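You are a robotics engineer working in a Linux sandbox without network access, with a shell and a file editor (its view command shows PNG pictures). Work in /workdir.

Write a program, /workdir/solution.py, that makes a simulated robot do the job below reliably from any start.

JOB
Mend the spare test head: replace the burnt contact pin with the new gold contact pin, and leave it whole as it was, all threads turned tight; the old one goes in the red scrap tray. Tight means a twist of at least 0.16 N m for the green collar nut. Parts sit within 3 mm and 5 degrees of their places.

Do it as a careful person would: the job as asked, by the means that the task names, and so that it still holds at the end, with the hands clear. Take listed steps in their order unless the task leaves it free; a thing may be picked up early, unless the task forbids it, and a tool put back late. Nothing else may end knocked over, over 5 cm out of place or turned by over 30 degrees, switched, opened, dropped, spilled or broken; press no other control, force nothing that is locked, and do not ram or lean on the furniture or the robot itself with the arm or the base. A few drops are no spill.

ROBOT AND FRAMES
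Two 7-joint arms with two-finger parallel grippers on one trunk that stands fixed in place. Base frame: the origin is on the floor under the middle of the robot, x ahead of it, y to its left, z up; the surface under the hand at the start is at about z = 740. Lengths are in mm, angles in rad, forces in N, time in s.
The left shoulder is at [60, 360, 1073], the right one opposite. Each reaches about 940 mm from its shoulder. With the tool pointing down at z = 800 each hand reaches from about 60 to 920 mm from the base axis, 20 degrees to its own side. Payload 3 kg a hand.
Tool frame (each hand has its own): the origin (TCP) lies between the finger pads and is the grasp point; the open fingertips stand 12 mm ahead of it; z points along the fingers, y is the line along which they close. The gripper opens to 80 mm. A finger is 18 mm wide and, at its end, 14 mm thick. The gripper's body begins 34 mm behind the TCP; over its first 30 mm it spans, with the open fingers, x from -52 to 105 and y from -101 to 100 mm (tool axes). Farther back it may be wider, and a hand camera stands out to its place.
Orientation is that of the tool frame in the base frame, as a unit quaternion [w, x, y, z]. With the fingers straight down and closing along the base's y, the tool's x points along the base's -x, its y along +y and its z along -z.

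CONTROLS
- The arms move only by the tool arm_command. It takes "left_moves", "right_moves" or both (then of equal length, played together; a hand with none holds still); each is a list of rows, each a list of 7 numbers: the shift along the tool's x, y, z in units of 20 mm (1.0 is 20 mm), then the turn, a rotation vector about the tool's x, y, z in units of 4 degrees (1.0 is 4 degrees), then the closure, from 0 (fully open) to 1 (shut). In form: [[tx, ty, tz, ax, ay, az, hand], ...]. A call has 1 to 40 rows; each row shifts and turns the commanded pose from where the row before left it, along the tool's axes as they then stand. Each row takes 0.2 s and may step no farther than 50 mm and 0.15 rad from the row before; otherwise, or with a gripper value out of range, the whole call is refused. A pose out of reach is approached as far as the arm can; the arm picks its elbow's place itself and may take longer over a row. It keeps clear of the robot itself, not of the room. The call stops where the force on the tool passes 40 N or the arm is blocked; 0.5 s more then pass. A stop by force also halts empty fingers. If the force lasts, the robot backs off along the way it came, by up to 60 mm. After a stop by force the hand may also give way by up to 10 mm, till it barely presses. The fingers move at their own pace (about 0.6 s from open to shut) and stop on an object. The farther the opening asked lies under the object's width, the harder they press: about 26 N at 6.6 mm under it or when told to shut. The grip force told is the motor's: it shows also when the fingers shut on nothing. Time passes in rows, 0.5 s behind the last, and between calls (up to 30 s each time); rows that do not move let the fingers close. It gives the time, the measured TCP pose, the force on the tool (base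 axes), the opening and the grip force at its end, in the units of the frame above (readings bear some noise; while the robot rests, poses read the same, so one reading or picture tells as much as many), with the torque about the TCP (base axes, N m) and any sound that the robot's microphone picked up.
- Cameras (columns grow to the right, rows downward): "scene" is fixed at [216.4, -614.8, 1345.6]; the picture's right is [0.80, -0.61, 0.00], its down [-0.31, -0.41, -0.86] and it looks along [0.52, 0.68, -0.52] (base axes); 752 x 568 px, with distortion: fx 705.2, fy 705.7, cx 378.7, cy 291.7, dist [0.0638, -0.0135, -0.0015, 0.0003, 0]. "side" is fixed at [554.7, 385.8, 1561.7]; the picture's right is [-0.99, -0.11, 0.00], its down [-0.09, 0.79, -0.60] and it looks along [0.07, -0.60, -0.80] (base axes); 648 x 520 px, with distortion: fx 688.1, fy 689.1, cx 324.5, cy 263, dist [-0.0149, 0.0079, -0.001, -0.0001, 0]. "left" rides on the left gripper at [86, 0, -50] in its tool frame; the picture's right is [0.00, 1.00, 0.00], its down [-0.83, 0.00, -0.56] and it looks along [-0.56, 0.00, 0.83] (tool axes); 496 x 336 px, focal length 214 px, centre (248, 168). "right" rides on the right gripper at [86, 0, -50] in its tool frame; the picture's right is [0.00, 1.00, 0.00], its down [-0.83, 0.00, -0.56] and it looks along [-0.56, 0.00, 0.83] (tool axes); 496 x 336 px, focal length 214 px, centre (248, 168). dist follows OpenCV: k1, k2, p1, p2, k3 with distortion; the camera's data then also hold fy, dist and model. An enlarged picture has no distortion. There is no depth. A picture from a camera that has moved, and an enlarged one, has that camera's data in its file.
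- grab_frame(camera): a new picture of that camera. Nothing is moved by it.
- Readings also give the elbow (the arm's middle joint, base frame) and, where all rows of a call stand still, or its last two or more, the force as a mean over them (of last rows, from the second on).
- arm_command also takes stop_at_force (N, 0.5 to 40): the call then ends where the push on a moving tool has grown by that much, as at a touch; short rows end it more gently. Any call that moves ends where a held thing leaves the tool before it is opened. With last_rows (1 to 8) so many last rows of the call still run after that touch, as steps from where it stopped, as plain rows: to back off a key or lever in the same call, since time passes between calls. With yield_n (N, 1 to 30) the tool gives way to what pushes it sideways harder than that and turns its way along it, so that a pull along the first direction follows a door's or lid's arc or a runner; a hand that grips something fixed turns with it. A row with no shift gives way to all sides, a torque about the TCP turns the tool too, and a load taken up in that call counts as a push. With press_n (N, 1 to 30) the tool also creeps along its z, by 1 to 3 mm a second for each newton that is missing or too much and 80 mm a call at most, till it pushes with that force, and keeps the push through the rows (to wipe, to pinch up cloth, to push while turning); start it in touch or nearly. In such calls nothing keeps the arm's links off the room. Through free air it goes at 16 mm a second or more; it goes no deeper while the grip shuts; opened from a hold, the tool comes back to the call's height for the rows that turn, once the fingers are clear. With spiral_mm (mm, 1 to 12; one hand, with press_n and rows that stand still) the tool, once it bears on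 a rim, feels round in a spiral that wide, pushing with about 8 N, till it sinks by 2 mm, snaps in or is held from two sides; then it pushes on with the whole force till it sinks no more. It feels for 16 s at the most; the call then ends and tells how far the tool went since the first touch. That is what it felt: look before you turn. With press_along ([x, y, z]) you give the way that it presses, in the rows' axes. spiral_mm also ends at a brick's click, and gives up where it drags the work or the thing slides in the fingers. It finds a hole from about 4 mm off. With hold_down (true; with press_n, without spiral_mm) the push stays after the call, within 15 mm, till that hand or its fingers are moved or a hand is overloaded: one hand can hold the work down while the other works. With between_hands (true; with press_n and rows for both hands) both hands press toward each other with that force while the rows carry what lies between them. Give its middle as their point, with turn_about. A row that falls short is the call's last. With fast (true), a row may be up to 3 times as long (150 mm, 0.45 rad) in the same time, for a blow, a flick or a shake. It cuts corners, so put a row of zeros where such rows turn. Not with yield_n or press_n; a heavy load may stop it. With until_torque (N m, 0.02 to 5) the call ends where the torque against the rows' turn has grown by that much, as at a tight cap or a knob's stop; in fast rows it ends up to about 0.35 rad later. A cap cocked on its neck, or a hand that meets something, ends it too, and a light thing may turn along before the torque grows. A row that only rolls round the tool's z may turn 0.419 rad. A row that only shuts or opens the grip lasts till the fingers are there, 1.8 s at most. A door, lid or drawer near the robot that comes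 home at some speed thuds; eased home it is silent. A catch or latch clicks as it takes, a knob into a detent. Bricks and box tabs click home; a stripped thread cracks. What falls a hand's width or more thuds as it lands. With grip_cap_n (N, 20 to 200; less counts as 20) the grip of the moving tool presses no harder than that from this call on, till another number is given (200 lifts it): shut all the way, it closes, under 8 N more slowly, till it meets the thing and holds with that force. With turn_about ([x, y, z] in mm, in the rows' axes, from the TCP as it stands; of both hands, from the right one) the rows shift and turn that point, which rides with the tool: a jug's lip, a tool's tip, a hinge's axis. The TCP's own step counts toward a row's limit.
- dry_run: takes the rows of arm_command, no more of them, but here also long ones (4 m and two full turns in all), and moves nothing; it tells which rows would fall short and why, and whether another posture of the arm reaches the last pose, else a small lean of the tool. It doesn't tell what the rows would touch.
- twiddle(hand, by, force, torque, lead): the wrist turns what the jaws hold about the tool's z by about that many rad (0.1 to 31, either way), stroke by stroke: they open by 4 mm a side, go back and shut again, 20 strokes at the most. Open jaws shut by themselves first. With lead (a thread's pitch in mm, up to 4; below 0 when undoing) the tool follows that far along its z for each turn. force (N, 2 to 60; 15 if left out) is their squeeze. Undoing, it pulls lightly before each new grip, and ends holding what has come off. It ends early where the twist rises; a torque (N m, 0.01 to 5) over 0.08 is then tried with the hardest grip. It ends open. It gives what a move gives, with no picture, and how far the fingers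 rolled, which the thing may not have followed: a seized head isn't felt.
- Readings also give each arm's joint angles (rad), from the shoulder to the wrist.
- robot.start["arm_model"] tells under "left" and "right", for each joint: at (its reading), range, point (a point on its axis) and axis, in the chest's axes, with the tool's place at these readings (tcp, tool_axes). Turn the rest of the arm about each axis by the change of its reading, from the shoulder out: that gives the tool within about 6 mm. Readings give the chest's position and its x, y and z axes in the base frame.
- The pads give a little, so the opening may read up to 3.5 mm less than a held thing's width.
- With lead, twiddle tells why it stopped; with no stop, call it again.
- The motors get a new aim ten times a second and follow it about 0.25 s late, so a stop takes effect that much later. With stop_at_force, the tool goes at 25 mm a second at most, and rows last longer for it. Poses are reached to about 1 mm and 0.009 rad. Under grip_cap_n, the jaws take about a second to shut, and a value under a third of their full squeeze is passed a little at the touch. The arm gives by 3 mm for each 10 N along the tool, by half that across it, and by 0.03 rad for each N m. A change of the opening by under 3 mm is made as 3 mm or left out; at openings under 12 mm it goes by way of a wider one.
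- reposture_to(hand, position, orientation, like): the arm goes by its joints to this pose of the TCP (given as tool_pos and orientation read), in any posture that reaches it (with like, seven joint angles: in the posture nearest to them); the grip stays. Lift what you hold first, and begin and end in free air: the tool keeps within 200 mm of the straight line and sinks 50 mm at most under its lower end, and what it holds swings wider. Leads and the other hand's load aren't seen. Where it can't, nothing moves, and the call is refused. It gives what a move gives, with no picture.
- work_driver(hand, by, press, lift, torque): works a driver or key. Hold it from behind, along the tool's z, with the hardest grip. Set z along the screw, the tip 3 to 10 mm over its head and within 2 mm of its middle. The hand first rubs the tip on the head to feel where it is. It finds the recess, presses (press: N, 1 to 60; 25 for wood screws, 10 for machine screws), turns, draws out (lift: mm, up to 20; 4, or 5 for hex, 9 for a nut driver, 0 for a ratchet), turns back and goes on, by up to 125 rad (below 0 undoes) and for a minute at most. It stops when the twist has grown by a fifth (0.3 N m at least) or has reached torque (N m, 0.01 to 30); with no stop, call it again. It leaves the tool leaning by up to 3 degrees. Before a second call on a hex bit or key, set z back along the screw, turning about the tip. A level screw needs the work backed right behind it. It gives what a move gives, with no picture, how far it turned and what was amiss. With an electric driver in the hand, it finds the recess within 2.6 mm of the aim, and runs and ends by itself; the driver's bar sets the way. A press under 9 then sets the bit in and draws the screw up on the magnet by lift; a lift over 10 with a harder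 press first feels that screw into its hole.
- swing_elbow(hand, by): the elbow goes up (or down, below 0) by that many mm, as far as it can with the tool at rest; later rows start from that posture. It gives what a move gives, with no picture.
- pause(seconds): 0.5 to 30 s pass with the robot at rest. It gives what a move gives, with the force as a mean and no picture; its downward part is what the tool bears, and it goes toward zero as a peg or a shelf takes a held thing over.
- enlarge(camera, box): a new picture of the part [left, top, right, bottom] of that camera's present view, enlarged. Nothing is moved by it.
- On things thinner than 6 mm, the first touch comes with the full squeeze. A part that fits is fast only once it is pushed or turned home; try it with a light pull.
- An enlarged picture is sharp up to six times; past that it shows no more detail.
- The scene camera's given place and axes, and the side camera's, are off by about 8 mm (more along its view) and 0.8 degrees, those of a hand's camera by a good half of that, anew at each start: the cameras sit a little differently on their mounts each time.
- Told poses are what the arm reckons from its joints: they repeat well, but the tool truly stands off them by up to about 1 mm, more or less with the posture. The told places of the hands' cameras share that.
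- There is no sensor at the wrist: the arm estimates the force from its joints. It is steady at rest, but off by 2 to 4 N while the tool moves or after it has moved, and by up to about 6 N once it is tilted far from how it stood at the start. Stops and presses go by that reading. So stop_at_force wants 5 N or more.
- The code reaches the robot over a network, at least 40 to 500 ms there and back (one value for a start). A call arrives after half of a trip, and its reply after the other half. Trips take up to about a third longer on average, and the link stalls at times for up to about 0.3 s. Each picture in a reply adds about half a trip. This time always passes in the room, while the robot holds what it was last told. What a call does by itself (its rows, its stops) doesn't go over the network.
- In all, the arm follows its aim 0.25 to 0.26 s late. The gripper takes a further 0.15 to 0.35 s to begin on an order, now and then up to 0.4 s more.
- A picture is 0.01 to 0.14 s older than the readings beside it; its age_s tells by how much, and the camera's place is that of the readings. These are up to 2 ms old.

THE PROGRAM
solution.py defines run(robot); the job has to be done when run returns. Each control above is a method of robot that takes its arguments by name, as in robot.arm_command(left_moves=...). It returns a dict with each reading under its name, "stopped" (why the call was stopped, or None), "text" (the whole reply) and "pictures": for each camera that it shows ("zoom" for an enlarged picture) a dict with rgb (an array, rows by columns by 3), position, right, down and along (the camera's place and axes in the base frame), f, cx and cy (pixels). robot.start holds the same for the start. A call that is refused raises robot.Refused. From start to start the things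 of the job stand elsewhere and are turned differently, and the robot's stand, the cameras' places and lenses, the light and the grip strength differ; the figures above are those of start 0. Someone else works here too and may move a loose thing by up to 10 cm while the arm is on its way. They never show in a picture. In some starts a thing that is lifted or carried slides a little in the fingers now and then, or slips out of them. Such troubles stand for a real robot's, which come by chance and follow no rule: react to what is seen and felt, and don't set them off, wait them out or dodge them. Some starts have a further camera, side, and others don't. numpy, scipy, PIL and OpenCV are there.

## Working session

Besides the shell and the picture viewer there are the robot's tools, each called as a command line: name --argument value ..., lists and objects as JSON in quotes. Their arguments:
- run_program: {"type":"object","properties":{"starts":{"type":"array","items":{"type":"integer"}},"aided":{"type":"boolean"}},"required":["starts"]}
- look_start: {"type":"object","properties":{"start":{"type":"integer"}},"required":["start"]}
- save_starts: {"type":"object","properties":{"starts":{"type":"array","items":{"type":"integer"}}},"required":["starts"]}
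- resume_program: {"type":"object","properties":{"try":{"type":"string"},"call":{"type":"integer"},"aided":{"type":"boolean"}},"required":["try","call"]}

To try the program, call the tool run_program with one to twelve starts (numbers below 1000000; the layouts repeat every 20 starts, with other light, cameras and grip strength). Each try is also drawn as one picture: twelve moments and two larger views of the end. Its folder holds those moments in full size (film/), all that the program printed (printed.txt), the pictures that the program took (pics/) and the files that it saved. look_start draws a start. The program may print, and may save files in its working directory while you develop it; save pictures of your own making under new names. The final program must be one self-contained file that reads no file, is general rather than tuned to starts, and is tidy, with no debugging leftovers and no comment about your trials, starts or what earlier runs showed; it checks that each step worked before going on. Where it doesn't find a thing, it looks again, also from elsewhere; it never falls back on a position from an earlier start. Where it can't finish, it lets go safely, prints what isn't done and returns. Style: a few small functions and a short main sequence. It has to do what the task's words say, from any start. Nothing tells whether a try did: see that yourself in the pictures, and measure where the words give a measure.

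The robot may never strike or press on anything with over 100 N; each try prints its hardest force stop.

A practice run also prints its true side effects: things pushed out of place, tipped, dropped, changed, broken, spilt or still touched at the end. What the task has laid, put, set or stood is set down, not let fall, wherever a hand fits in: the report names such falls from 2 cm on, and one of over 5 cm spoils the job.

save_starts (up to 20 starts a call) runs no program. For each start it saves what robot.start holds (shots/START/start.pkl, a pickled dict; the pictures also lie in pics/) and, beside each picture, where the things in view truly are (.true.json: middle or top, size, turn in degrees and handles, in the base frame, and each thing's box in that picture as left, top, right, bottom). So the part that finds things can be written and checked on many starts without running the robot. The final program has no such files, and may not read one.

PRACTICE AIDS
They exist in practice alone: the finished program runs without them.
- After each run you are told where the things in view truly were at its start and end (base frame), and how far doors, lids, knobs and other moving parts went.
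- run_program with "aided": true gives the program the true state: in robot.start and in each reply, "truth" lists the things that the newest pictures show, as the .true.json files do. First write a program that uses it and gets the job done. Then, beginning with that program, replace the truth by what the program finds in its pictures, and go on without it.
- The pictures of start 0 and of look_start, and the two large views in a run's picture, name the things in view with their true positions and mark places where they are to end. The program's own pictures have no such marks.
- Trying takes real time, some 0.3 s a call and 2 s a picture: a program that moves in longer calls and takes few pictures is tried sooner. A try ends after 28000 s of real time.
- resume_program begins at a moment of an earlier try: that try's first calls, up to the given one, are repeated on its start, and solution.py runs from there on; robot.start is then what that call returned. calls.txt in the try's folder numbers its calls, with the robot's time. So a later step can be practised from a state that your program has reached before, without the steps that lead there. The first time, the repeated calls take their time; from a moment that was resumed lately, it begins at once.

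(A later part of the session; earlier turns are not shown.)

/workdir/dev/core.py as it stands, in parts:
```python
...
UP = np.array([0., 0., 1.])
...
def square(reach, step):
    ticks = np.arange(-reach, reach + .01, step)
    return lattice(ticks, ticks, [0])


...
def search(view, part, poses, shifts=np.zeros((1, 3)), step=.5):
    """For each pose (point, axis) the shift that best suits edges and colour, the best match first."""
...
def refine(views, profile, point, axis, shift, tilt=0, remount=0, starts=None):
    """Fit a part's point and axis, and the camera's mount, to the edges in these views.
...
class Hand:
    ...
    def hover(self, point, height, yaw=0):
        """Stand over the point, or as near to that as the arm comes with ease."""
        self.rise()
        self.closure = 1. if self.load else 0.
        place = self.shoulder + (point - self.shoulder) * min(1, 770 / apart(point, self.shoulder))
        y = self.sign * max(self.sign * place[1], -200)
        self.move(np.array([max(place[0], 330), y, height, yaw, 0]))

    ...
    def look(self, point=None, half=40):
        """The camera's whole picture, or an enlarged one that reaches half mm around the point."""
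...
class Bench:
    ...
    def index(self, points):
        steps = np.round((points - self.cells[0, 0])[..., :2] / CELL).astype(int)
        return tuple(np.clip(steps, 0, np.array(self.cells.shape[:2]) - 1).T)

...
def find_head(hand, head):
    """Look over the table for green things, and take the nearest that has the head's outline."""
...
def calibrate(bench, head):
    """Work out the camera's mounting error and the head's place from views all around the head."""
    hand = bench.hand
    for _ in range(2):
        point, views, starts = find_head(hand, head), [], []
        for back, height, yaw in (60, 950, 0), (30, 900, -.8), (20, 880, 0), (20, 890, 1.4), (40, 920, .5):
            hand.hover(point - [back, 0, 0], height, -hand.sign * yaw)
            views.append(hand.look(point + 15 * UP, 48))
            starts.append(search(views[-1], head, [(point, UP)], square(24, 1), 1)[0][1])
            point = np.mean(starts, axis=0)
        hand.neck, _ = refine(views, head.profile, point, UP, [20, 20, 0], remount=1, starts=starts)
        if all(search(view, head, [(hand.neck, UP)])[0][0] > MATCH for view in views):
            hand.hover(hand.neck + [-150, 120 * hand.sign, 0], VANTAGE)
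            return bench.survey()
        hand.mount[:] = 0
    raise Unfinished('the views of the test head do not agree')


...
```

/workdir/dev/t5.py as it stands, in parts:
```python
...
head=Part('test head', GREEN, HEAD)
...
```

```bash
spy('calibrate',lambda r,p,b,*a:f'{b.hand.neck} {b.hand.mount[:3]} {np.degrees(b.hand.mount[3:])} {sc()} '+off(p,b.hand.neck))
spy('confirm',lambda r,p,*a:f'{r} {sc()} {off(p)}')
spy('triangulate',lambda r,p,h,v,pt,ax:f'{r} {sc()} {off(p) if r else off(p,pt,ax)}')
spy('seek',lambda r,p,*a:off(p))
spy('plan',lambda r,p,b,spot,*a:f'{b.hand.side} grasp {r[0][:3]} {np.degrees(r[0][3:])} end {np.degrees(r[1:])} spot {spot} dry {STATE["robot"].dry}')
spy('pick',lambda r,p,h,*a:f'w {h.opening} hold {h.hold[0]}')
spy('inspect',lambda r,p,h:f'{sc()} hold {h.hold[0]} axis {np.degrees(h.hold[1])} '+off(p,h.pose[:3]+h.axes@h.hold[0],h.axes@h.hold[1]))
spy('lower',lambda r,p,*a:f'{p.point}')
spy('tighten')
_Bench=Bench
class Bench(_Bench):
    def __init__(s,r): super().__init__(r); STATE['bench']=s
_run=run
def run(robot):
    STATE['robot']=Spy(robot)
    try: _run(STATE['robot'])
    finally:
        b=STATE['bench']; pickle.dump(dict(log=LOG,charts=b.charts,relief=b.relief),open('data.pkl','wb'))
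E
cat > dev/mk.sh <<'E'
#!/bin/sh
cd /workdir; cat dev/core.py dev/spy.py "$@" > solution.py; python -c "import ast;ast.parse(open('solution.py').read())"
E
chmod +x dev/mk.sh; dev/mk.sh; wc -l dev/core.py
cat > dev/t5.py <<'E'
import sys,pickle,time; sys.path.insert(0,'dev')
from core import *
np.set_printoptions(precision=2,suppress=True,linewidth=200)
head=Part('test head', GREEN, HEAD)
P={'green collar nut':(Part('collar nut', GREEN, NUT, grip=19.5),11),'steel nose sleeve':(Part('nose sleeve', STEEL, SLEEVE, grip=21),6.5),'white pin insulator':(Part('insulator', WHITE, INSULATOR, grip=20),7.5),'burnt contact pin':(Part('burnt pin', SOOT, PIN, grip=30, sunk=3),.5),'gold contact pin':(Part('gold pin', GOLD, PIN, grip=30, sunk=3),.5)}
CAL=pickle.load(open('dev/cal.pkl','rb')); rows=[]
for s in (1,3,10,15):
    D=pickle.load(open(f'runs/011_start{s}/data.pkl','rb')); M={};T={}
    H=np.array([t for t in D[1]['truth'] if t['name']=='green collar nut'][0]['centre'])*[1,1,0]+[0,0,802]
    for side in('left','right'):
        m=M[side]=np.zeros(6); w=View([d for d in D if d['tag']=='survey' and d['side']==side][0]['pic'],m,0); T[side]=np.median(w.tint[w.mask(BROWN)>0],axis=0)
        V=[View(d['pic'],m,T[side]) for d in D if d['tag']=='calib' and d['side']==side]; t0=time.time()
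        st=[search(v,head,[(H,UP)],square(24,1),1)[0] for v in V]
        f,_=refine(V,head.profile,H,UP,[20,20,0],remount=1,starts=[x[1] for x in st])
        print(s,side,np.array([x[0] for x in st]),f-H,m[:3],np.degrees(m[3:]),'old',CAL[s,side][1][:3],np.array([search(v,head,[(f,UP)])[0][0] for v in V]),'%.1f'%(time.time()-t0))
    for d in D:
        if ':' in d['tag']:
            k,n=d['tag'].split(':'); t=[t for t in d['truth'] if t['name']==n and 'centre' in t]
            if n in P and t and k in('held','near','seated'):
                p,h=P[n]; v=View(d['pic'],M[d['side']],T[d['side']]); tp=np.array(t[0]['centre'])+[0,0,h]
                if k=='held':
                    shifts = lattice([0], np.arange(-1.5, 1.6, .5), np.arange(-5, 8, .5)) @ d['R'].T
                    sc,start,ax=search(v,p,[(d['p'],-d['R'][:,2])],shifts)[0]
                    pt,ax=refine([v],p.profile,d['p'],ax,[1,1,2],.03,starts=[start])
                    rows.append((k,n[:9],s,round(float(sc),2),pt-d['p'],'err',pt-tp,np.degrees(ax[:2]),t[0]['tilt']))
                else:
                    sc,pt,ax=search(v,p,[(tp,UP)],square(3,.5))[0]; pt,_=refine([v],p.shape(UP),pt,UP,[2,2,0])
                    rows.append((k,n[:9],s,round(float(sc),2),pt-tp))
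for r in sorted(rows,key=lambda r:r[:3]): print(*r)
E
python dev/t5.py
```

```text
708 dev/core.py
1 left [0.65 0.64 0.69 0.61 0.61] [-0.64 -0.56  0.  ] [-7.78 -1.32 -2.77] [-0.01 -0.19 -0.67] old [-7.84 -1.04 -3.19] [0.68 0.69 0.71 0.68 0.65] 0.9
1 right [0.53 0.5  0.45 0.47 0.43] [-0.59 -0.5   0.  ] [-3.19 -1.5   9.72] [-0.23 -0.09 -0.21] old [-3.14 -1.43  9.37] [0.72 0.73 0.69 0.73 0.67] 0.8
3 left [0.65 0.57 0.6  0.5  0.56] [ 0.12 -0.47  0.  ] [ 1.78 -1.65  6.71] [-0.27 -0.04  0.31] old [ 1.72 -1.63  6.54] [0.78 0.72 0.76 0.71 0.72] 0.8
3 right [0.69 0.61 0.69 0.63 0.62] [-0.46 -0.95  0.  ] [-4.14 -4.97  0.83] [0.07 0.02 0.01] old [-4.12 -4.96  0.64] [0.75 0.69 0.76 0.69 0.72] 0.8
10 left [0.72 0.67 0.7  0.67 0.6 ] [-0.97  0.36  0.  ] [ 3.73 -4.71 -5.09] [-0.3  -0.33  1.06] old [ 3.71 -4.71 -5.03] [0.77 0.69 0.76 0.71 0.67] 0.8
10 right [0.53 0.46 0.44 0.38 0.43] [-0.75  0.64  0.  ] [-1.78 -0.19 13.49] [-0.16  0.03 -0.06] old [-1.79  0.12 13.17] [0.75 0.63 0.75 0.69 0.71] 0.9
15 left [0.48 0.44 0.41 0.38 0.42] [-1.64  0.54  0.  ] [ 2.95  3.44 15.91] [0.36 0.4  0.06] old [ 2.38 -0.47 17.04] [0.74 0.51 0.52 0.32 0.32] 1.0
15 right [0.64 0.64 0.69 0.6  0.64] [-0.81 -0.11  0.  ] [ 0.33  2.65 -2.08] [ 0.59  0.14 -0.16] old [ 0.31  2.73 -2.2 ] [0.71 0.68 0.77 0.68 0.68] 0.8
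held burnt con 1 0.42 [-0.72 -0.53 -0.22] err [ 0.08 -0.43 -0.22] [0.48 0.31] 0
held burnt con 1 0.45 [-0.83 -0.49 -0.49] err [ 0.07 -0.19 -1.09] [0.42 0.57] 0
held burnt con 3 0.43 [ 0.05 -0.36 -0.47] err [-0.35 -0.96 -0.87] [0.18 0.06] 0
held burnt con 3 0.42 [ 0.09 -0.26 -0.35] err [-0.31 -0.66 -0.55] [0.38 0.12] 0
held burnt con 10 0.43 [-0.26  0.97 -1.77] err [ 0.34  1.37 -1.17] [0.48 0.2 ] 0
held burnt con 10 0.43 [-0.17  0.94 -1.77] err [ 0.23  1.24 -1.67] [0.48 0.77] 0
held burnt con 15 0.49 [ 0.41 -0.17 -0.53] err [ 0.21  0.03 -0.43] [ 0.49 -0.07] 0
held burnt con 15 0.49 [ 0.43  0.13 -0.46] err [ 0.13  0.53 -0.76] [0.47 0.21] 0
held gold cont 1 0.38 [ 0.1  -0.41 -0.36] err [ 0.4  -0.41 -1.26] [ 0.8  -0.32] 1
held gold cont 1 0.49 [ 0.01 -0.73 -0.55] err [-0.09 -0.43 -0.55] [0.52 0.85] 1
held gold cont 1 0.5 [ 0.06 -1.05 -0.48] err [ 0.66 -0.05 -0.78] [0.81 1.15] 1
held gold cont 3 0.42 [ 0.32 -0.5  -0.22] err [ 0.92 -0.2  -0.42] [-0.13  0.04] 0
held gold cont 3 0.46 [ 0.07 -0.37  0.4 ] err [ 0.77  0.13 -0.6 ] [0.73 0.11] 0
held gold cont 3 0.45 [ 0.13 -0.41 -0.49] err [ 0.93 -0.01 -1.09] [1.28 0.15] 0
held gold cont 10 0.54 [ 0.36 -0.25 -1.27] err [ 0.16 -0.25 -1.67] [-0.42  0.52] 0
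held gold cont 10 0.51 [ 0.29 -0.28 -0.98] err [-0.61 -0.28 -1.28] [ 0.73 -0.33] 1
held gold cont 10 0.52 [ 0.07 -0.75 -0.72] err [-0.03  0.05 -1.42] [ 0.24 -0.51] 0
held gold cont 15 0.18 [0.87 0.99 1.02] err [ 0.87 -0.31  0.62] [0.33 0.81] 1
held gold cont 15 0.33 [0.7  0.79 1.49] err [ 1.5  -0.41  0.79] [1.36 0.6 ] 1
held gold cont 15 0.25 [0.39 0.44 1.04] err [0.89 0.24 1.44] [1.31 0.58] 1
held green col 1 0.73 [-0.11 -0.27 -0.38] err [-0.91 -0.67 -0.58] [-0.11  0.68] 1
held green col 1 0.8 [-0.63 -0.18 -0.84] err [-1.13 -0.78 -0.24] [-0.88 -0.07] 1
held green col 1 0.78 [-0.76 -0.27 -0.83] err [-0.76 -0.47 -1.23] [-0.57  0.18] 0
held green col 1 0.78 [-0.78 -0.33 -0.  ] err [-0.28 -0.43 -0.1 ] [ 0.36 -0.17] 0
held green col 1 0.74 [-1.39  0.03 -0.01] err [-0.29 -0.87 -0.41] [ 0.41 -0.25] 0
held green col 3 0.62 [ 0.05 -1.54 -1.61] err [ 0.15 -1.24 -0.41] [ 0.62 -1.36] 1
held green col 3 0.81 [ 1.27 -0.68 -1.05] err [-0.33 -0.28  0.45] [0.23 0.29] 1
held green col 3 0.78 [-1.3  -0.27 -0.85] err [-0.6  -0.47 -0.75] [-0.21  0.41] 0
held green col 3 0.8 [-1.44  0.16 -0.9 ] err [-0.34 -0.44 -0.2 ] [-0.67  0.34] 0
held green col 3 0.74 [-1.95 -0.58 -1.07] err [-0.45 -1.08 -0.57] [-0.42  0.1 ] 0
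held green col 10 0.78 [-0.02  0.89  0.38] err [-0.32  0.29 -0.32] [-0.17  1.15] 1
held green col 10 0.83 [-0.99  1.68  0.33] err [-1.09  0.98 -1.07] [-0.9   0.14] 1
held green col 10 0.8 [-1.14  1.15 -0.92] err [-0.64  0.85 -1.32] [-0.61  0.52] 0
held green col 10 0.84 [-0.73  1.78  0.9 ] err [-0.33  1.18 -0.4 ] [-0.4   0.42] 0
held green col 10 0.79 [-1.54  0.98 -0.32] err [-1.04  0.58 -0.12] [0.31 0.25] 0
held green col 15 0.72 [-0.58 -0.13 -0.63] err [-0.88 -0.23 -0.33] [-0.    0.72] 1
held green col 15 0.75 [-0.93  0.1  -0.57] err [-0.93  0.3  -0.67] [-1.28  0.35] 1
held green col 15 0.76 [ 0.23  0.17 -1.3 ] err [ 0.43  0.17 -1.2 ] [-0.59  0.16] 0
held green col 15 0.72 [-0.31 -0.15 -0.86] err [-0.81 -0.15 -0.06] [0.28 0.18] 0
held green col 15 0.74 [-0.7   0.68 -2.67] err [-1.    0.18 -0.17] [ 0.77 -0.29] 0
held steel nos 1 0.71 [-0.39 -0.18 -1.37] err [ 0.01 -0.58 -0.57] [0.04 0.21] 0
held steel nos 1 0.7 [-0.6  -1.32 -1.47] err [-0.7  -0.32 -0.67] [0.02 0.19] 0
held steel nos 1 0.66 [-0.78 -0.44 -0.26] err [-0.48 -0.04 -0.66] [-0.05  0.23] 0
held steel nos 1 0.73 [-0.52 -0.3  -0.68] err [-0.62 -0.1  -0.58] [ 0.02 -0.04] 0
held steel nos 1 0.56 [-1.32 -0.25 -1.58] err [-0.52  0.35 -0.28] [0.03 0.52] 1
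held steel nos 3 0.7 [ 0.02 -0.64 -0.88] err [-0.08 -0.54  0.02] [ 0.02 -0.22] 0
held steel nos 3 0.71 [ 0.35 -0.72 -0.75] err [-0.65 -1.42 -0.45] [ 0.03 -0.35] 1
held steel nos 3 0.71 [-0.88 -0.48 -1.71] err [-0.18 -0.88 -0.81] [0.06 0.11] 0
held steel nos 3 0.67 [-0.99 -0.91 -1.5 ] err [-0.79 -0.61  0.  ] [-0.33 -0.18] 0
held steel nos 3 0.69 [-1.19 -0.68 -1.99] err [-0.19 -0.48 -0.39] [-0.19  0.31] 0
held steel nos 10 0.61 [-1.45  1.29 -1.81] err [-0.15  0.89 -0.11] [-0.19  0.17] 0
held steel nos 10 0.63 [-1.08  0.64 -2.07] err [-0.38  0.84 -0.47] [-0.57  0.71] 1
held steel nos 10 0.72 [ 0.24  0.96 -1.11] err [-0.06  0.76 -1.01] [-0.31 -0.06] 0
held steel nos 10 0.68 [ 0.08  0.92 -1.25] err [-0.92  0.42 -0.65] [-0.38 -0.27] 0
held steel nos 10 0.67 [-0.03  0.89 -1.46] err [ 0.07  0.69 -0.36] [-0.37 -0.24] 0
held steel nos 15 0.69 [ 0.37 -0.09 -1.41] err [-1.03  0.91 -0.01] [0.03 0.05] 0
held steel nos 15 0.64 [ 0.53 -0.06 -1.89] err [ 0.03  0.14 -0.19] [-0.43  0.01] 0
held steel nos 15 0.69 [-0.64  0.   -0.77] err [-0.54  0.5  -0.77] [-0.11  0.23] 0
held steel nos 15 0.66 [-0.52  0.41 -0.68] err [-0.72  0.21  0.12] [0.06 0.03] 0
held steel nos 15 0.68 [-0.9   0.32 -1.96] err [-0.4   0.02 -0.96] [-0.01 -0.12] 0
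held white pin 1 0.71 [-0.06 -0.39  0.41] err [ 0.04 -0.39 -0.09] [0.03 0.3 ] 0
held white pin 1 0.68 [-0.11 -0.22  0.4 ] err [ 0.09  0.28 -0.5 ] [-0.06 -0.03] 0
held white pin 1 0.76 [ 0.63 -0.27 -0.3 ] err [ 0.23 -0.17 -0.9 ] [0.05 0.07] 0
held white pin 1 0.63 [0.01 0.19 0.28] err [-0.89 -0.61 -0.42] [0.   0.44] 0
held white pin 1 0.69 [ 0.33 -0.32 -0.7 ] err [-0.07 -0.32 -0.4 ] [-0.16  0.74] 1
held white pin 3 0.51 [ 0.6  -0.34 -0.61] err [ 0.5  -0.54 -0.41] [0.38 0.13] 0
held white pin 3 0.54 [ 0.39 -0.65 -0.89] err [ 0.79 -1.35 -0.79] [ 0.41 -0.23] 0
held white pin 3 0.66 [-0.49 -0.59 -0.49] err [ 0.11 -1.19 -0.99] [ 0.13 -0.07] 0
held white pin 3 0.61 [-0.34 -0.58 -0.52] err [ 0.56 -0.58 -0.42] [-0.26 -0.25] 0
held white pin 3 0.61 [-0.22 -1.11 -0.23] err [-0.02 -1.21 -0.53] [-0.25  0.1 ] 0
held white pin 10 0.61 [-0.41  0.75 -0.1 ] err [ 0.19  1.05 -1.3 ] [-0.08  0.19] 0
held white pin 10 0.58 [-0.4   0.77 -0.05] err [-0.    0.87 -0.95] [0.1  0.86] 1
held white pin 10 0.76 [-0.61  0.89 -1.25] err [-0.41  0.89 -1.35] [-0.17  0.14] 0
held white pin 10 0.59 [-0.39  1.01 -1.04] err [-0.49  1.01 -0.24] [-0.23 -0.4 ] 0
held white pin 10 0.68 [ 0.    0.92 -1.39] err [ 0.2   1.02 -0.49] [-0.18 -0.24] 0
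held white pin 15 0.66 [-0.38  0.13 -0.85] err [-0.18  0.33 -0.65] [ 0.2  -0.07] 0
held white pin 15 0.67 [-0.38  0.03 -0.33] err [-0.18  0.63 -0.13] [-0.05 -0.11] 0
held white pin 15 0.71 [ 0.06 -0.35 -0.37] err [-0.34  0.05 -0.77] [ 0.07 -0.16] 0
held white pin 15 0.66 [ 0.08  0.13 -0.35] err [ 0.08  0.13 -0.95] [ 0.17 -0.19] 0
held white pin 15 0.63 [-0.05  0.14 -0.88] err [-0.15 -0.06 -0.58] [-0.37  0.09] 1
near gold cont 1 0.57 [ 0.09 -0.06  0.  ]
near gold cont 3 0.66 [-0.12 -0.36  0.  ]
near gold cont 10 0.65 [-0.12  0.53  0.  ]
near gold cont 15 0.56 [ 1.07 -0.32  0.  ]
near green col 1 0.74 [-1.55  0.04  0.  ]
near green col 3 0.87 [-1.25 -0.5   0.  ]
near green col 10 0.83 [-1.77  1.06  0.  ]
near green col 15 0.78 [-0.91  0.4   0.  ]
near steel nos 1 0.61 [-1.06 -0.32  0.  ]
near steel nos 3 0.63 [-0.61 -0.68  0.  ]
near steel nos 10 0.63 [-0.95  0.56  0.  ]
near steel nos 15 0.65 [-1.05  0.48  0.  ]
near white pin 1 0.92 [-0.66 -0.63  0.  ]
near white pin 3 0.85 [-0.71 -1.18  0.  ]
near white pin 10 0.85 [-1.27  0.3   0.  ]
near white pin 15 0.88 [-0.88 -0.26  0.  ]
seated burnt con 1 0.71 [-0.06 -0.14  0.  ]
seated burnt con 3 0.75 [-0.05 -0.68  0.  ]
seated burnt con 10 0.74 [-0.72  0.7   0.  ]
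seated burnt con 15 0.71 [-0.56 -0.05  0.  ]
seated gold cont 1 0.61 [ 0.19 -0.83  0.  ]
seated gold cont 3 0.73 [ 0.58 -0.61  0.  ]
seated gold cont 10 0.74 [-0.48  0.01  0.  ]
seated gold cont 15 0.62 [1.23 0.23 0.  ]
seated green col 1 0.54 [-0.56 -0.52  0.  ]
seated green col 3 0.55 [-0.59 -1.08  0.  ]
seated green col 10 0.6 [-0.47  0.49  0.  ]
seated green col 15 0.53 [-0.74  0.01  0.  ]
seated steel nos 1 0.6 [-1.01 -0.37  0.  ]
seated steel nos 1 0.6 [-1.41 -0.7   0.  ]
seated steel nos 3 0.58 [-0.98 -1.72  0.  ]
seated steel nos 3 0.62 [-0.22 -0.92  0.  ]
seated steel nos 3 0.59 [-0.88 -1.08  0.  ]
seated steel nos 10 0.67 [-1.54  1.56  0.  ]
seated steel nos 10 0.64 [-0.77  0.96  0.  ]
seated steel nos 15 0.54 [-1.32 -0.04  0.  ]
seated steel nos 15 0.53 [-0.69  0.45  0.  ]
seated white pin 1 0.73 [-1.08 -0.68  0.  ]
seated white pin 1 0.73 [-1.27 -0.12  0.  ]
seated white pin 3 0.72 [-0.15 -1.5   0.  ]
seated white pin 3 0.68 [-0.91 -1.25  0.  ]
seated white pin 10 0.68 [-1.17  0.62  0.  ]
seated white pin 10 0.7 [-0.41  0.47  0.  ]
seated white pin 15 0.65 [-0.67 -0.28  0.  ]
seated white pin 15 0.59 [-1.22 -0.22  0.  ]
```

```bash
cd /workdir; python - <<'E'
s=open('dev/core.py').read()
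old=s[s.index("        point, views, starts = find_head(hand, head), [], []"):s.index("        if all(search(view, head, [(hand.neck, UP)])")]
new='''        hand.neck, views = find_head(hand, head), []
        for back, height, yaw in (60, 950, 0), (30, 900, -.8), (20, 880, 0), (20, 890, 1.4), (40, 920, .5):
            hand.hover(hand.neck - [back, 0, 0], height, -hand.sign * yaw)
            views.append(hand.look(hand.neck + 15 * UP, 52))
        for reach in 28, 8, 4:
            starts = [search(view, head, [(hand.neck, UP)], square(reach, 1), 1)[0][1] for view in views]
            hand.neck, _ = refine(views, head.profile, hand.neck, UP, [20, 20, 0], remount=1, starts=starts)
'''
s=s.replace(old,new)
open('dev/core.py','w').write(s)
t=open('dev/t5.py').read()
t=t.replace("""        st=[search(v,head,[(H,UP)],square(24,1),1)[0] for v in V]
        f,_=refine(V,head.profile,H,UP,[20,20,0],remount=1,starts=[x[1] for x in st])
""","""        f=H+[12,-9,0]
        for reach in 28,8,4:
            st=[search(v,head,[(f,UP)],square(reach,1),1)[0] for v in V]
            f,_=refine(V,head.profile,f,UP,[20,20,0],remount=1,starts=[x[1] for x in st])
""")
open('dev/t5.py','w').write(t)
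E
python dev/t5.py | grep -E "^[0-9]|gold cont 15"; dev/mk.sh
```

```text
1 left [0.68 0.7  0.74 0.71 0.64] [-0.64 -0.55  0.  ] [-7.79 -1.27 -2.79] [ 0.   -0.19 -0.71] old [-7.84 -1.04 -3.19] [0.68 0.69 0.71 0.68 0.65] 1.7
1 right [0.7  0.72 0.71 0.74 0.67] [-0.59 -0.5   0.  ] [-3.2  -1.52  9.72] [-0.24 -0.09 -0.22] old [-3.14 -1.43  9.37] [0.72 0.73 0.69 0.73 0.67] 1.7
3 left [0.76 0.7  0.76 0.72 0.7 ] [ 0.12 -0.48  0.  ] [ 1.77 -1.66  6.71] [-0.27 -0.04  0.31] old [ 1.72 -1.63  6.54] [0.78 0.72 0.76 0.71 0.72] 1.7
3 right [0.73 0.67 0.74 0.68 0.7 ] [-0.46 -0.95  0.  ] [-4.14 -4.97  0.83] [0.07 0.02 0.01] old [-4.12 -4.96  0.64] [0.75 0.69 0.76 0.69 0.72] 1.7
10 left [0.77 0.7  0.76 0.71 0.65] [-0.98  0.33  0.  ] [ 3.74 -4.8  -5.03] [-0.34 -0.34  1.15] old [ 3.71 -4.71 -5.03] [0.77 0.7  0.76 0.71 0.67] 1.8
10 right [0.76 0.68 0.75 0.7  0.7 ] [-0.75  0.64  0.  ] [-1.78 -0.2  13.51] [-0.17  0.03 -0.07] old [-1.79  0.12 13.17] [0.75 0.63 0.75 0.69 0.71] 1.8
15 left [0.76 0.7  0.78 0.7  0.7 ] [-1.66 -0.9   0.  ] [ 2.46 -0.48 17.23] [-0.67  0.2   0.59] old [ 2.38 -0.47 17.04] [0.77 0.72 0.76 0.7  0.71] 1.8
15 right [0.68 0.65 0.78 0.7  0.67] [-0.81 -0.11  0.  ] [ 0.33  2.67 -2.08] [ 0.6   0.14 -0.15] old [ 0.31  2.73 -2.2 ] [0.7  0.68 0.77 0.68 0.68] 1.7
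held gold cont 15 0.16 [-0.19 -0.19 -1.35] err [-0.19 -1.49 -1.75] [0.01 0.73] 1
held gold cont 15 0.36 [-0.37 -0.37 -0.88] err [ 0.43 -1.57 -1.58] [1.11 0.43] 1
held gold cont 15 0.25 [-0.65 -0.72 -1.34] err [-0.15 -0.92 -0.94] [1.09 0.44] 1
near gold cont 15 0.59 [-1.6  -1.31  0.  ]
seated gold cont 15 0.67 [-0.77 -0.73  0.  ]
```

run_program --starts '[2,6]' --aided true

```text
start 2: the program crashed; ended at 31 s after 23 calls; force stops 0; side effects: none; picture: runs/015_start2/film.png
truly, at the start (base frame, mm): gold contact pin middle [661.0, 107.0, 775.0], turned -129.0 degrees; steel nose sleeve middle [600.0, -10.0, 817.0], turned -90.0 degrees; green collar nut middle [600.0, -10.0, 803.0], turned -90.0 degrees; burnt contact pin middle [600.0, -10.0, 817.0], turned -90.0 degrees; red scrap tray top [610.0, -230.0, 744.0], turned -90.0 degrees; red scrap tray middle [610.0, -230.0, 752.0], turned -90.0 degrees; spare pin block middle [675.0, 124.0, 750.0], turned -129.0 degrees; leaflet middle [831.0, -282.0, 873.0], turned -93.0 degrees
truly, at the end (base frame, mm): gold contact pin middle [661.0, 107.0, 775.0], turned -129.0 degrees; steel nose sleeve middle [600.0, -10.0, 817.0], turned -90.0 degrees; green collar nut middle [600.0, -10.0, 803.0], turned -90.0 degrees; burnt contact pin middle [600.0, -10.0, 817.0], turned -90.0 degrees; red scrap tray top [610.0, -230.0, 744.0], turned -90.0 degrees; spare pin block middle [675.0, 124.0, 750.0], turned -129.0 degrees; red scrap tray middle [610.0, -230.0, 752.0], turned -90.0 degrees; leaflet middle [831.0, -282.0, 873.0], turned -93.0 degrees
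   4.4 #2 find_head test head: [599.5 -10.  802. ] [0.58] tint [ 10.  14. 465.]
  23.1 #8 calibrate test head: [599.7  -9.  802. ] [-0.1 -0.5 10.9] [-0.1  0.3 -0.5] [0.59, 0.74, 0.71, 0.69, 0.7, 0.59, 0.74, 0.72, 0.69, 0.71, 0.61, 0.74] mid [599.7  -9.  809.2] tilt 0.0 | err [-0.3  1.  -7.8] true tilt 0
Traceback (most recent call last):
  File "solution.py", line 776, in run
    try: _run(STATE['robot'])
         ~~~~^^^^^^^^^^^^^^^^
  File "solution.py", line 697, in run
    seek(bench, gold_pin, hand.neck + [0, 150, 0])
    ~~~~^^^^^^^^^^^^^^^^^^^^^^^^^^^^^^^^^^^^^^^^^^
  File "solution.py", line 750, in g
    try: r=f(*a,**k)
           ~^^^^^^^^
  File "solution.py", line 473, in seek
    if score > .9 * MATCH and triangulate(hand, part, view, point, axis):
                              ~~~~~~~~~~~^^^^^^^^^^^^^^^^^^^^^^^^^^^^^^^
  File "solution.py", line 752, in g
    print('%6.1f #%d %s %s:'%(STATE['robot'].t,len(LOG),name,part.name if part else ''),after(r,part,*a) if after else '',flush=True)
                                                                                        ~~~~~^^^^^^^^^^^
TypeError: <lambda>() takes 6 positional arguments but 7 were given

start 6: the program crashed; ended at 33 s after 22 calls; force stops 0; side effects: none; picture: runs/015_start6/film.png
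truly, at the start (base frame, mm): gold contact pin middle [769.0, 120.0, 775.0], turned -72.0 degrees; steel nose sleeve middle [750.0, -60.0, 817.0], turned -90.0 degrees; green collar nut middle [750.0, -60.0, 803.0], turned -90.0 degrees; burnt contact pin middle [750.0, -60.0, 817.0], turned -90.0 degrees; red scrap tray top [760.0, -280.0, 744.0], turned -90.0 degrees; red scrap tray middle [760.0, -280.0, 752.0], turned -90.0 degrees; spare pin block middle [763.0, 141.0, 750.0], turned -72.0 degrees
truly, at the end (base frame, mm): gold contact pin middle [769.0, 120.0, 775.0], turned -72.0 degrees; steel nose sleeve middle [750.0, -60.0, 817.0], turned -90.0 degrees; green collar nut middle [750.0, -60.0, 803.0], turned -90.0 degrees; burnt contact pin middle [750.0, -60.0, 817.0], turned -90.0 degrees; red scrap tray top [760.0, -280.0, 744.0], turned -90.0 degrees; spare pin block middle [763.0, 141.0, 750.0], turned -72.0 degrees; red scrap tray middle [760.0, -280.0, 752.0], turned -90.0 degrees; leaflet middle [983.0, -226.0, 873.0], turned -84.0 degrees
   4.9 #2 find_head test head: [755. -65. 802.] [0.65] tint [ 16.  19. 476.]
  24.3 #8 calibrate test head: [749.5 -61.3 802. ] [ 3.3 -2.9 -4.4] [ 0.3  0.2 -0.3] [0.68, 0.71, 0.7, 0.72, 0.7, 0.68, 0.71, 0.71, 0.73, 0.7, 0.69, 0.71] mid [749.5 -61.3 809.2] tilt 0.0 | err [-0.5 -1.3 -7.8] true tilt 0
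Traceback (most recent call last):
  File "solution.py", line 776, in run
    try: _run(STATE['robot'])
         ~~~~^^^^^^^^^^^^^^^^
  File "solution.py", line 697, in run
    seek(bench, gold_pin, hand.neck + [0, 150, 0])
    ~~~~^^^^^^^^^^^^^^^^^^^^^^^^^^^^^^^^^^^^^^^^^^
  File "solution.py", line 750, in g
    try: r=f(*a,**k)
           ~^^^^^^^^
  File "solution.py", line 473, in seek
    if score > .9 * MATCH and triangulate(hand, part, view, point, axis):
                              ~~~~~~~~~~~^^^^^^^^^^^^^^^^^^^^^^^^^^^^^^^
  File "solution.py", line 752, in g
    print('%6.1f #%d %s %s:'%(STATE['robot'].t,len(LOG),name,part.name if part else ''),after(r,part,*a) if after else '',flush=True)
                                                                                        ~~~~~^^^^^^^^^^^
TypeError: <lambda>() takes 6 positional arguments but 7 were given
```

```bash
cd /workdir; sed -i "s/lambda r,p,h,v,pt,ax:/lambda r,p,h,_,v,pt,ax:/" dev/spy.py; dev/mk.sh
```

```text
(no output)
```

run_program --starts '[2,6]' --aided true

```text
start 2: the program ran to its end; ended at 438 s after 220 calls; force stops 0; side effects: none; picture: runs/016_start2/film.png
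truly, at the start (base frame, mm): gold contact pin middle [661.0, 107.0, 775.0], turned -129.0 degrees; steel nose sleeve middle [600.0, -10.0, 817.0], turned -90.0 degrees; green collar nut middle [600.0, -10.0, 803.0], turned -90.0 degrees; burnt contact pin middle [600.0, -10.0, 817.0], turned -90.0 degrees; red scrap tray top [610.0, -230.0, 744.0], turned -90.0 degrees; red scrap tray middle [610.0, -230.0, 752.0], turned -90.0 degrees; spare pin block middle [675.0, 124.0, 750.0], turned -129.0 degrees; leaflet middle [831.0, -282.0, 873.0], turned -93.0 degrees
truly, at the end (base frame, mm): gold contact pin middle [661.0, 107.0, 775.0], turned -129.0 degrees; white pin insulator middle [453.0, -3.0, 753.0], turned -114.0 degrees; steel nose sleeve middle [428.0, -148.0, 755.0], turned -90.0 degrees; green collar nut middle [461.0, -80.0, 749.0], turned 75.0 degrees; burnt contact pin middle [491.0, -17.0, 746.0], turned 94.0 degrees; red scrap tray top [610.0, -230.0, 744.0], turned -90.0 degrees
5] true tilt 0
 309.4 #56 pick burnt pin: w 10.9 hold [ 0.1 -0.1  0.1]
 314.0 #58 inspect burnt pin: [0.59] hold [-0.9  0.5  0.5] axis [-15.6   0.4 -55.1] mid [ 609.3 -227.3  916.2] tilt 56.1 | err [0.3 0.7 0.2] true tilt 56
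Trying again: the place for the burnt pin has changed.
 325.3 #61 inspect burnt pin: [0.59] hold [-1.6  0.6  0.6] axis [-16.1   0.2 -55. ] mid [ 609.7 -228.9  915.2] tilt 55.9 | err [ 0.7  1.1 -0.8] true tilt 55
Trying again: the place for the burnt pin has changed.
 336.2 #64 inspect burnt pin: [0.6] hold [-2.4 -0.   0.7] axis [-16.3   0.  -54.9] mid [ 609.4 -227.8  914.5] tilt 55.2 | err [ 0.4  0.2 -0.5] true tilt 54
Trying again: the place for the burnt pin has changed.
 347.2 #67 inspect burnt pin: [0.61] hold [-2.5  0.8  1.2] axis [-16.5   0.1 -54.9] mid [ 609.5 -227.4  912.8] tilt 55.4 | err [ 0.5  0.6 -1.2] true tilt 54
Trying again: the place for the burnt pin has changed.
 358.2 #70 inspect burnt pin: [0.62] hold [-3.   0.7  1.4] axis [-16.9   0.1 -54.8] mid [ 608.8 -228.9  913.4] tilt 55.2 | err [ 0.8  0.1 -1.6] true tilt 53
Trying again: the place for the burnt pin has changed.
 369.1 #73 inspect burnt pin: [0.61] hold [-3.1  0.9  1.5] axis [-16.9   0.1 -54.7] mid [ 609.5 -227.7  912.9] tilt 55.2 | err [ 1.5  0.3 -2.1] true tilt 53
Trying again: the place for the burnt pin has changed.
 379.9 #76 inspect burnt pin: [0.57] hold [-4.2  0.8  3.1] axis [-14.9   0.2 -55.3] mid [ 610.7 -228.3  910.7] tilt 53.1 | err [ 0.7  0.7 -2.3] true tilt 51
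Trying again: the place for the burnt pin has changed.
 391.0 #79 inspect burnt pin: [0.61] hold [-4.2  1.1  3.1] axis [-14.6   0.4 -55.4] mid [ 608.9 -227.5  912.5] tilt 54.4 | err [ 0.9  0.5 -2.5] true tilt 52
Trying again: the place for the burnt pin has changed.
 402.3 #82 inspect burnt pin: [0.61] hold [-4.2  0.9  3.2] axis [-14.6   0.3 -55.4] mid [ 609.7 -228.   912.3] tilt 54.9 | err [ 0.7  1.  -1.7] true tilt 53
Trying again: the place for the burnt pin has changed.
 413.6 #85 inspect burnt pin: [0.61] hold [-4.4  0.6  3.3] axis [-14.4   0.3 -55.4] mid [ 608.5 -228.8  911.8] tilt 55.1 | err [ 0.5  0.2 -2.2] true tilt 53
Trying again: the place for the burnt pin has changed.
The test head is not mended: the burnt pin did not get to its place.
      stop 429.2 [461.1, -4.5, 797.2] F [-2.3, 0.1, -0.5] w 10.8 stopped in row 6 (right hand): the force on the tool changed by as much as was asked; the  
      ** truth burnt contact pin [464.0, -4.0, 794.0] -> [491.0, -17.0, 746.0] tilt 90

start 6: the program ran to its end; ended at 611 s after 266 calls; force stops 0; side effects: none; picture: runs/016_start6/film.png
truly, at the start (base frame, mm): gold contact pin middle [769.0, 120.0, 775.0], turned -72.0 degrees; steel nose sleeve middle [750.0, -60.0, 817.0], turned -90.0 degrees; green collar nut middle [750.0, -60.0, 803.0], turned -90.0 degrees; burnt contact pin middle [750.0, -60.0, 817.0], turned -90.0 degrees; red scrap tray top [760.0, -280.0, 744.0], turned -90.0 degrees; red scrap tray middle [760.0, -280.0, 752.0], turned -90.0 degrees; spare pin block middle [763.0, 141.0, 750.0], turned -72.0 degrees
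truly, at the end (base frame, mm): gold contact pin middle [769.0, 120.0, 775.0], turned -72.0 degrees; white pin insulator middle [555.0, -194.0, 753.0], turned -89.0 degrees; steel nose sleeve middle [608.0, -55.0, 755.0], turned -90.0 degrees; green collar nut middle [607.0, -131.0, 749.0], turned 90.0 degrees; burnt contact pin middle [665.0, -206.0, 746.0], turned -88.0 degrees; red scrap tray top [760.0, -280.0, 744.0], turned -90.0 degrees
ilt 0
 440.8 #78 pick burnt pin: w 10.9 hold [0.5 0.2 0.5]
 447.3 #80 inspect burnt pin: [0.55] hold [-0.4  0.3  1.5] axis [-15.3  -0.2 -55.2] mid [ 760.6 -279.6  916.9] tilt 55.6 | err [-0.4 -0.6 -1.1] true tilt 55
Trying again: the place for the burnt pin has changed.
 462.2 #83 inspect burnt pin: [0.58] hold [-0.8  0.3  2.3] axis [-15.6   0.2 -55.1] mid [ 761.4 -279.2  915. ] tilt 55.8 | err [-0.6 -0.2 -2. ] true tilt 55
Trying again: the place for the burnt pin has changed.
 477.1 #86 inspect burnt pin: [0.56] hold [-0.7  0.8  2.3] axis [-15.8   0.4 -55.1] mid [ 761.7 -282.9  914.5] tilt 55.1 | err [-1.3  0.1 -1.5] true tilt 54
Trying again: the place for the burnt pin has changed.
 492.0 #89 inspect burnt pin: [0.56] hold [-1.   0.1  2.4] axis [-15.9   0.3 -55.1] mid [ 762.6 -280.   913.6] tilt 55.0 | err [-0.4  0.  -2.4] true tilt 54
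Trying again: the place for the burnt pin has changed.
 507.0 #92 inspect burnt pin: [0.57] hold [-1.2  0.1  2.3] axis [-16.    0.3 -55. ] mid [ 762.2 -279.9  913.6] tilt 55.2 | err [-0.8  0.1 -2.4] true tilt 54
Trying again: the place for the burnt pin has changed.
 521.9 #95 inspect burnt pin: [0.57] hold [-1.3  0.4  2.7] axis [-16.1   0.3 -55. ] mid [ 761.6 -280.3  914.1] tilt 55.2 | err [-0.4 -0.3 -1.9] true tilt 54
Trying again: the place for the burnt pin has changed.
 536.8 #98 inspect burnt pin: [0.57] hold [-1.2  0.6  2.4] axis [-16.3   0.4 -54.9] mid [ 761.2 -278.4  913.4] tilt 55.2 | err [-0.8 -0.4 -2.6] true tilt 53
Trying again: the place for the burnt pin has changed.
 551.8 #101 inspect burnt pin: [0.59] hold [-1.4  0.4  2.5] axis [-15.9   0.3 -55. ] mid [ 762.3 -279.5  913.4] tilt 54.9 | err [-0.7 -0.5 -2.6] true tilt 53
Trying again: the place for the burnt pin has changed.
 566.7 #104 inspect burnt pin: [0.59] hold [-1.6  0.2  2.6] axis [-15.9   0.3 -55. ] mid [ 761.6 -279.9  914.4] tilt 55.2 | err [-0.4  0.1 -2.6] true tilt 54
Trying again: the place for the burnt pin has changed.
 581.6 #107 inspect burnt pin: [0.6] hold [-1.3  0.4  2.4] axis [-16.1   0.4 -55. ] mid [ 762.4 -280.5  914.5] tilt 55.3 | err [-0.6 -0.5 -2.5] true tilt 54
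Trying again: the place for the burnt pin has changed.
The test head is not mended: the burnt pin did not get to its place.
      stop 601.8 [639.8, -207.2, 770.6] F [-1.4, -0.1, -0.1] w 10.9 stopped in row 20 (right hand): the force on the tool changed by as much as was asked; the 
      ** truth burnt contact pin [640.0, -207.0, 769.0] -> [665.0, -206.0, 746.0] tilt 90
```

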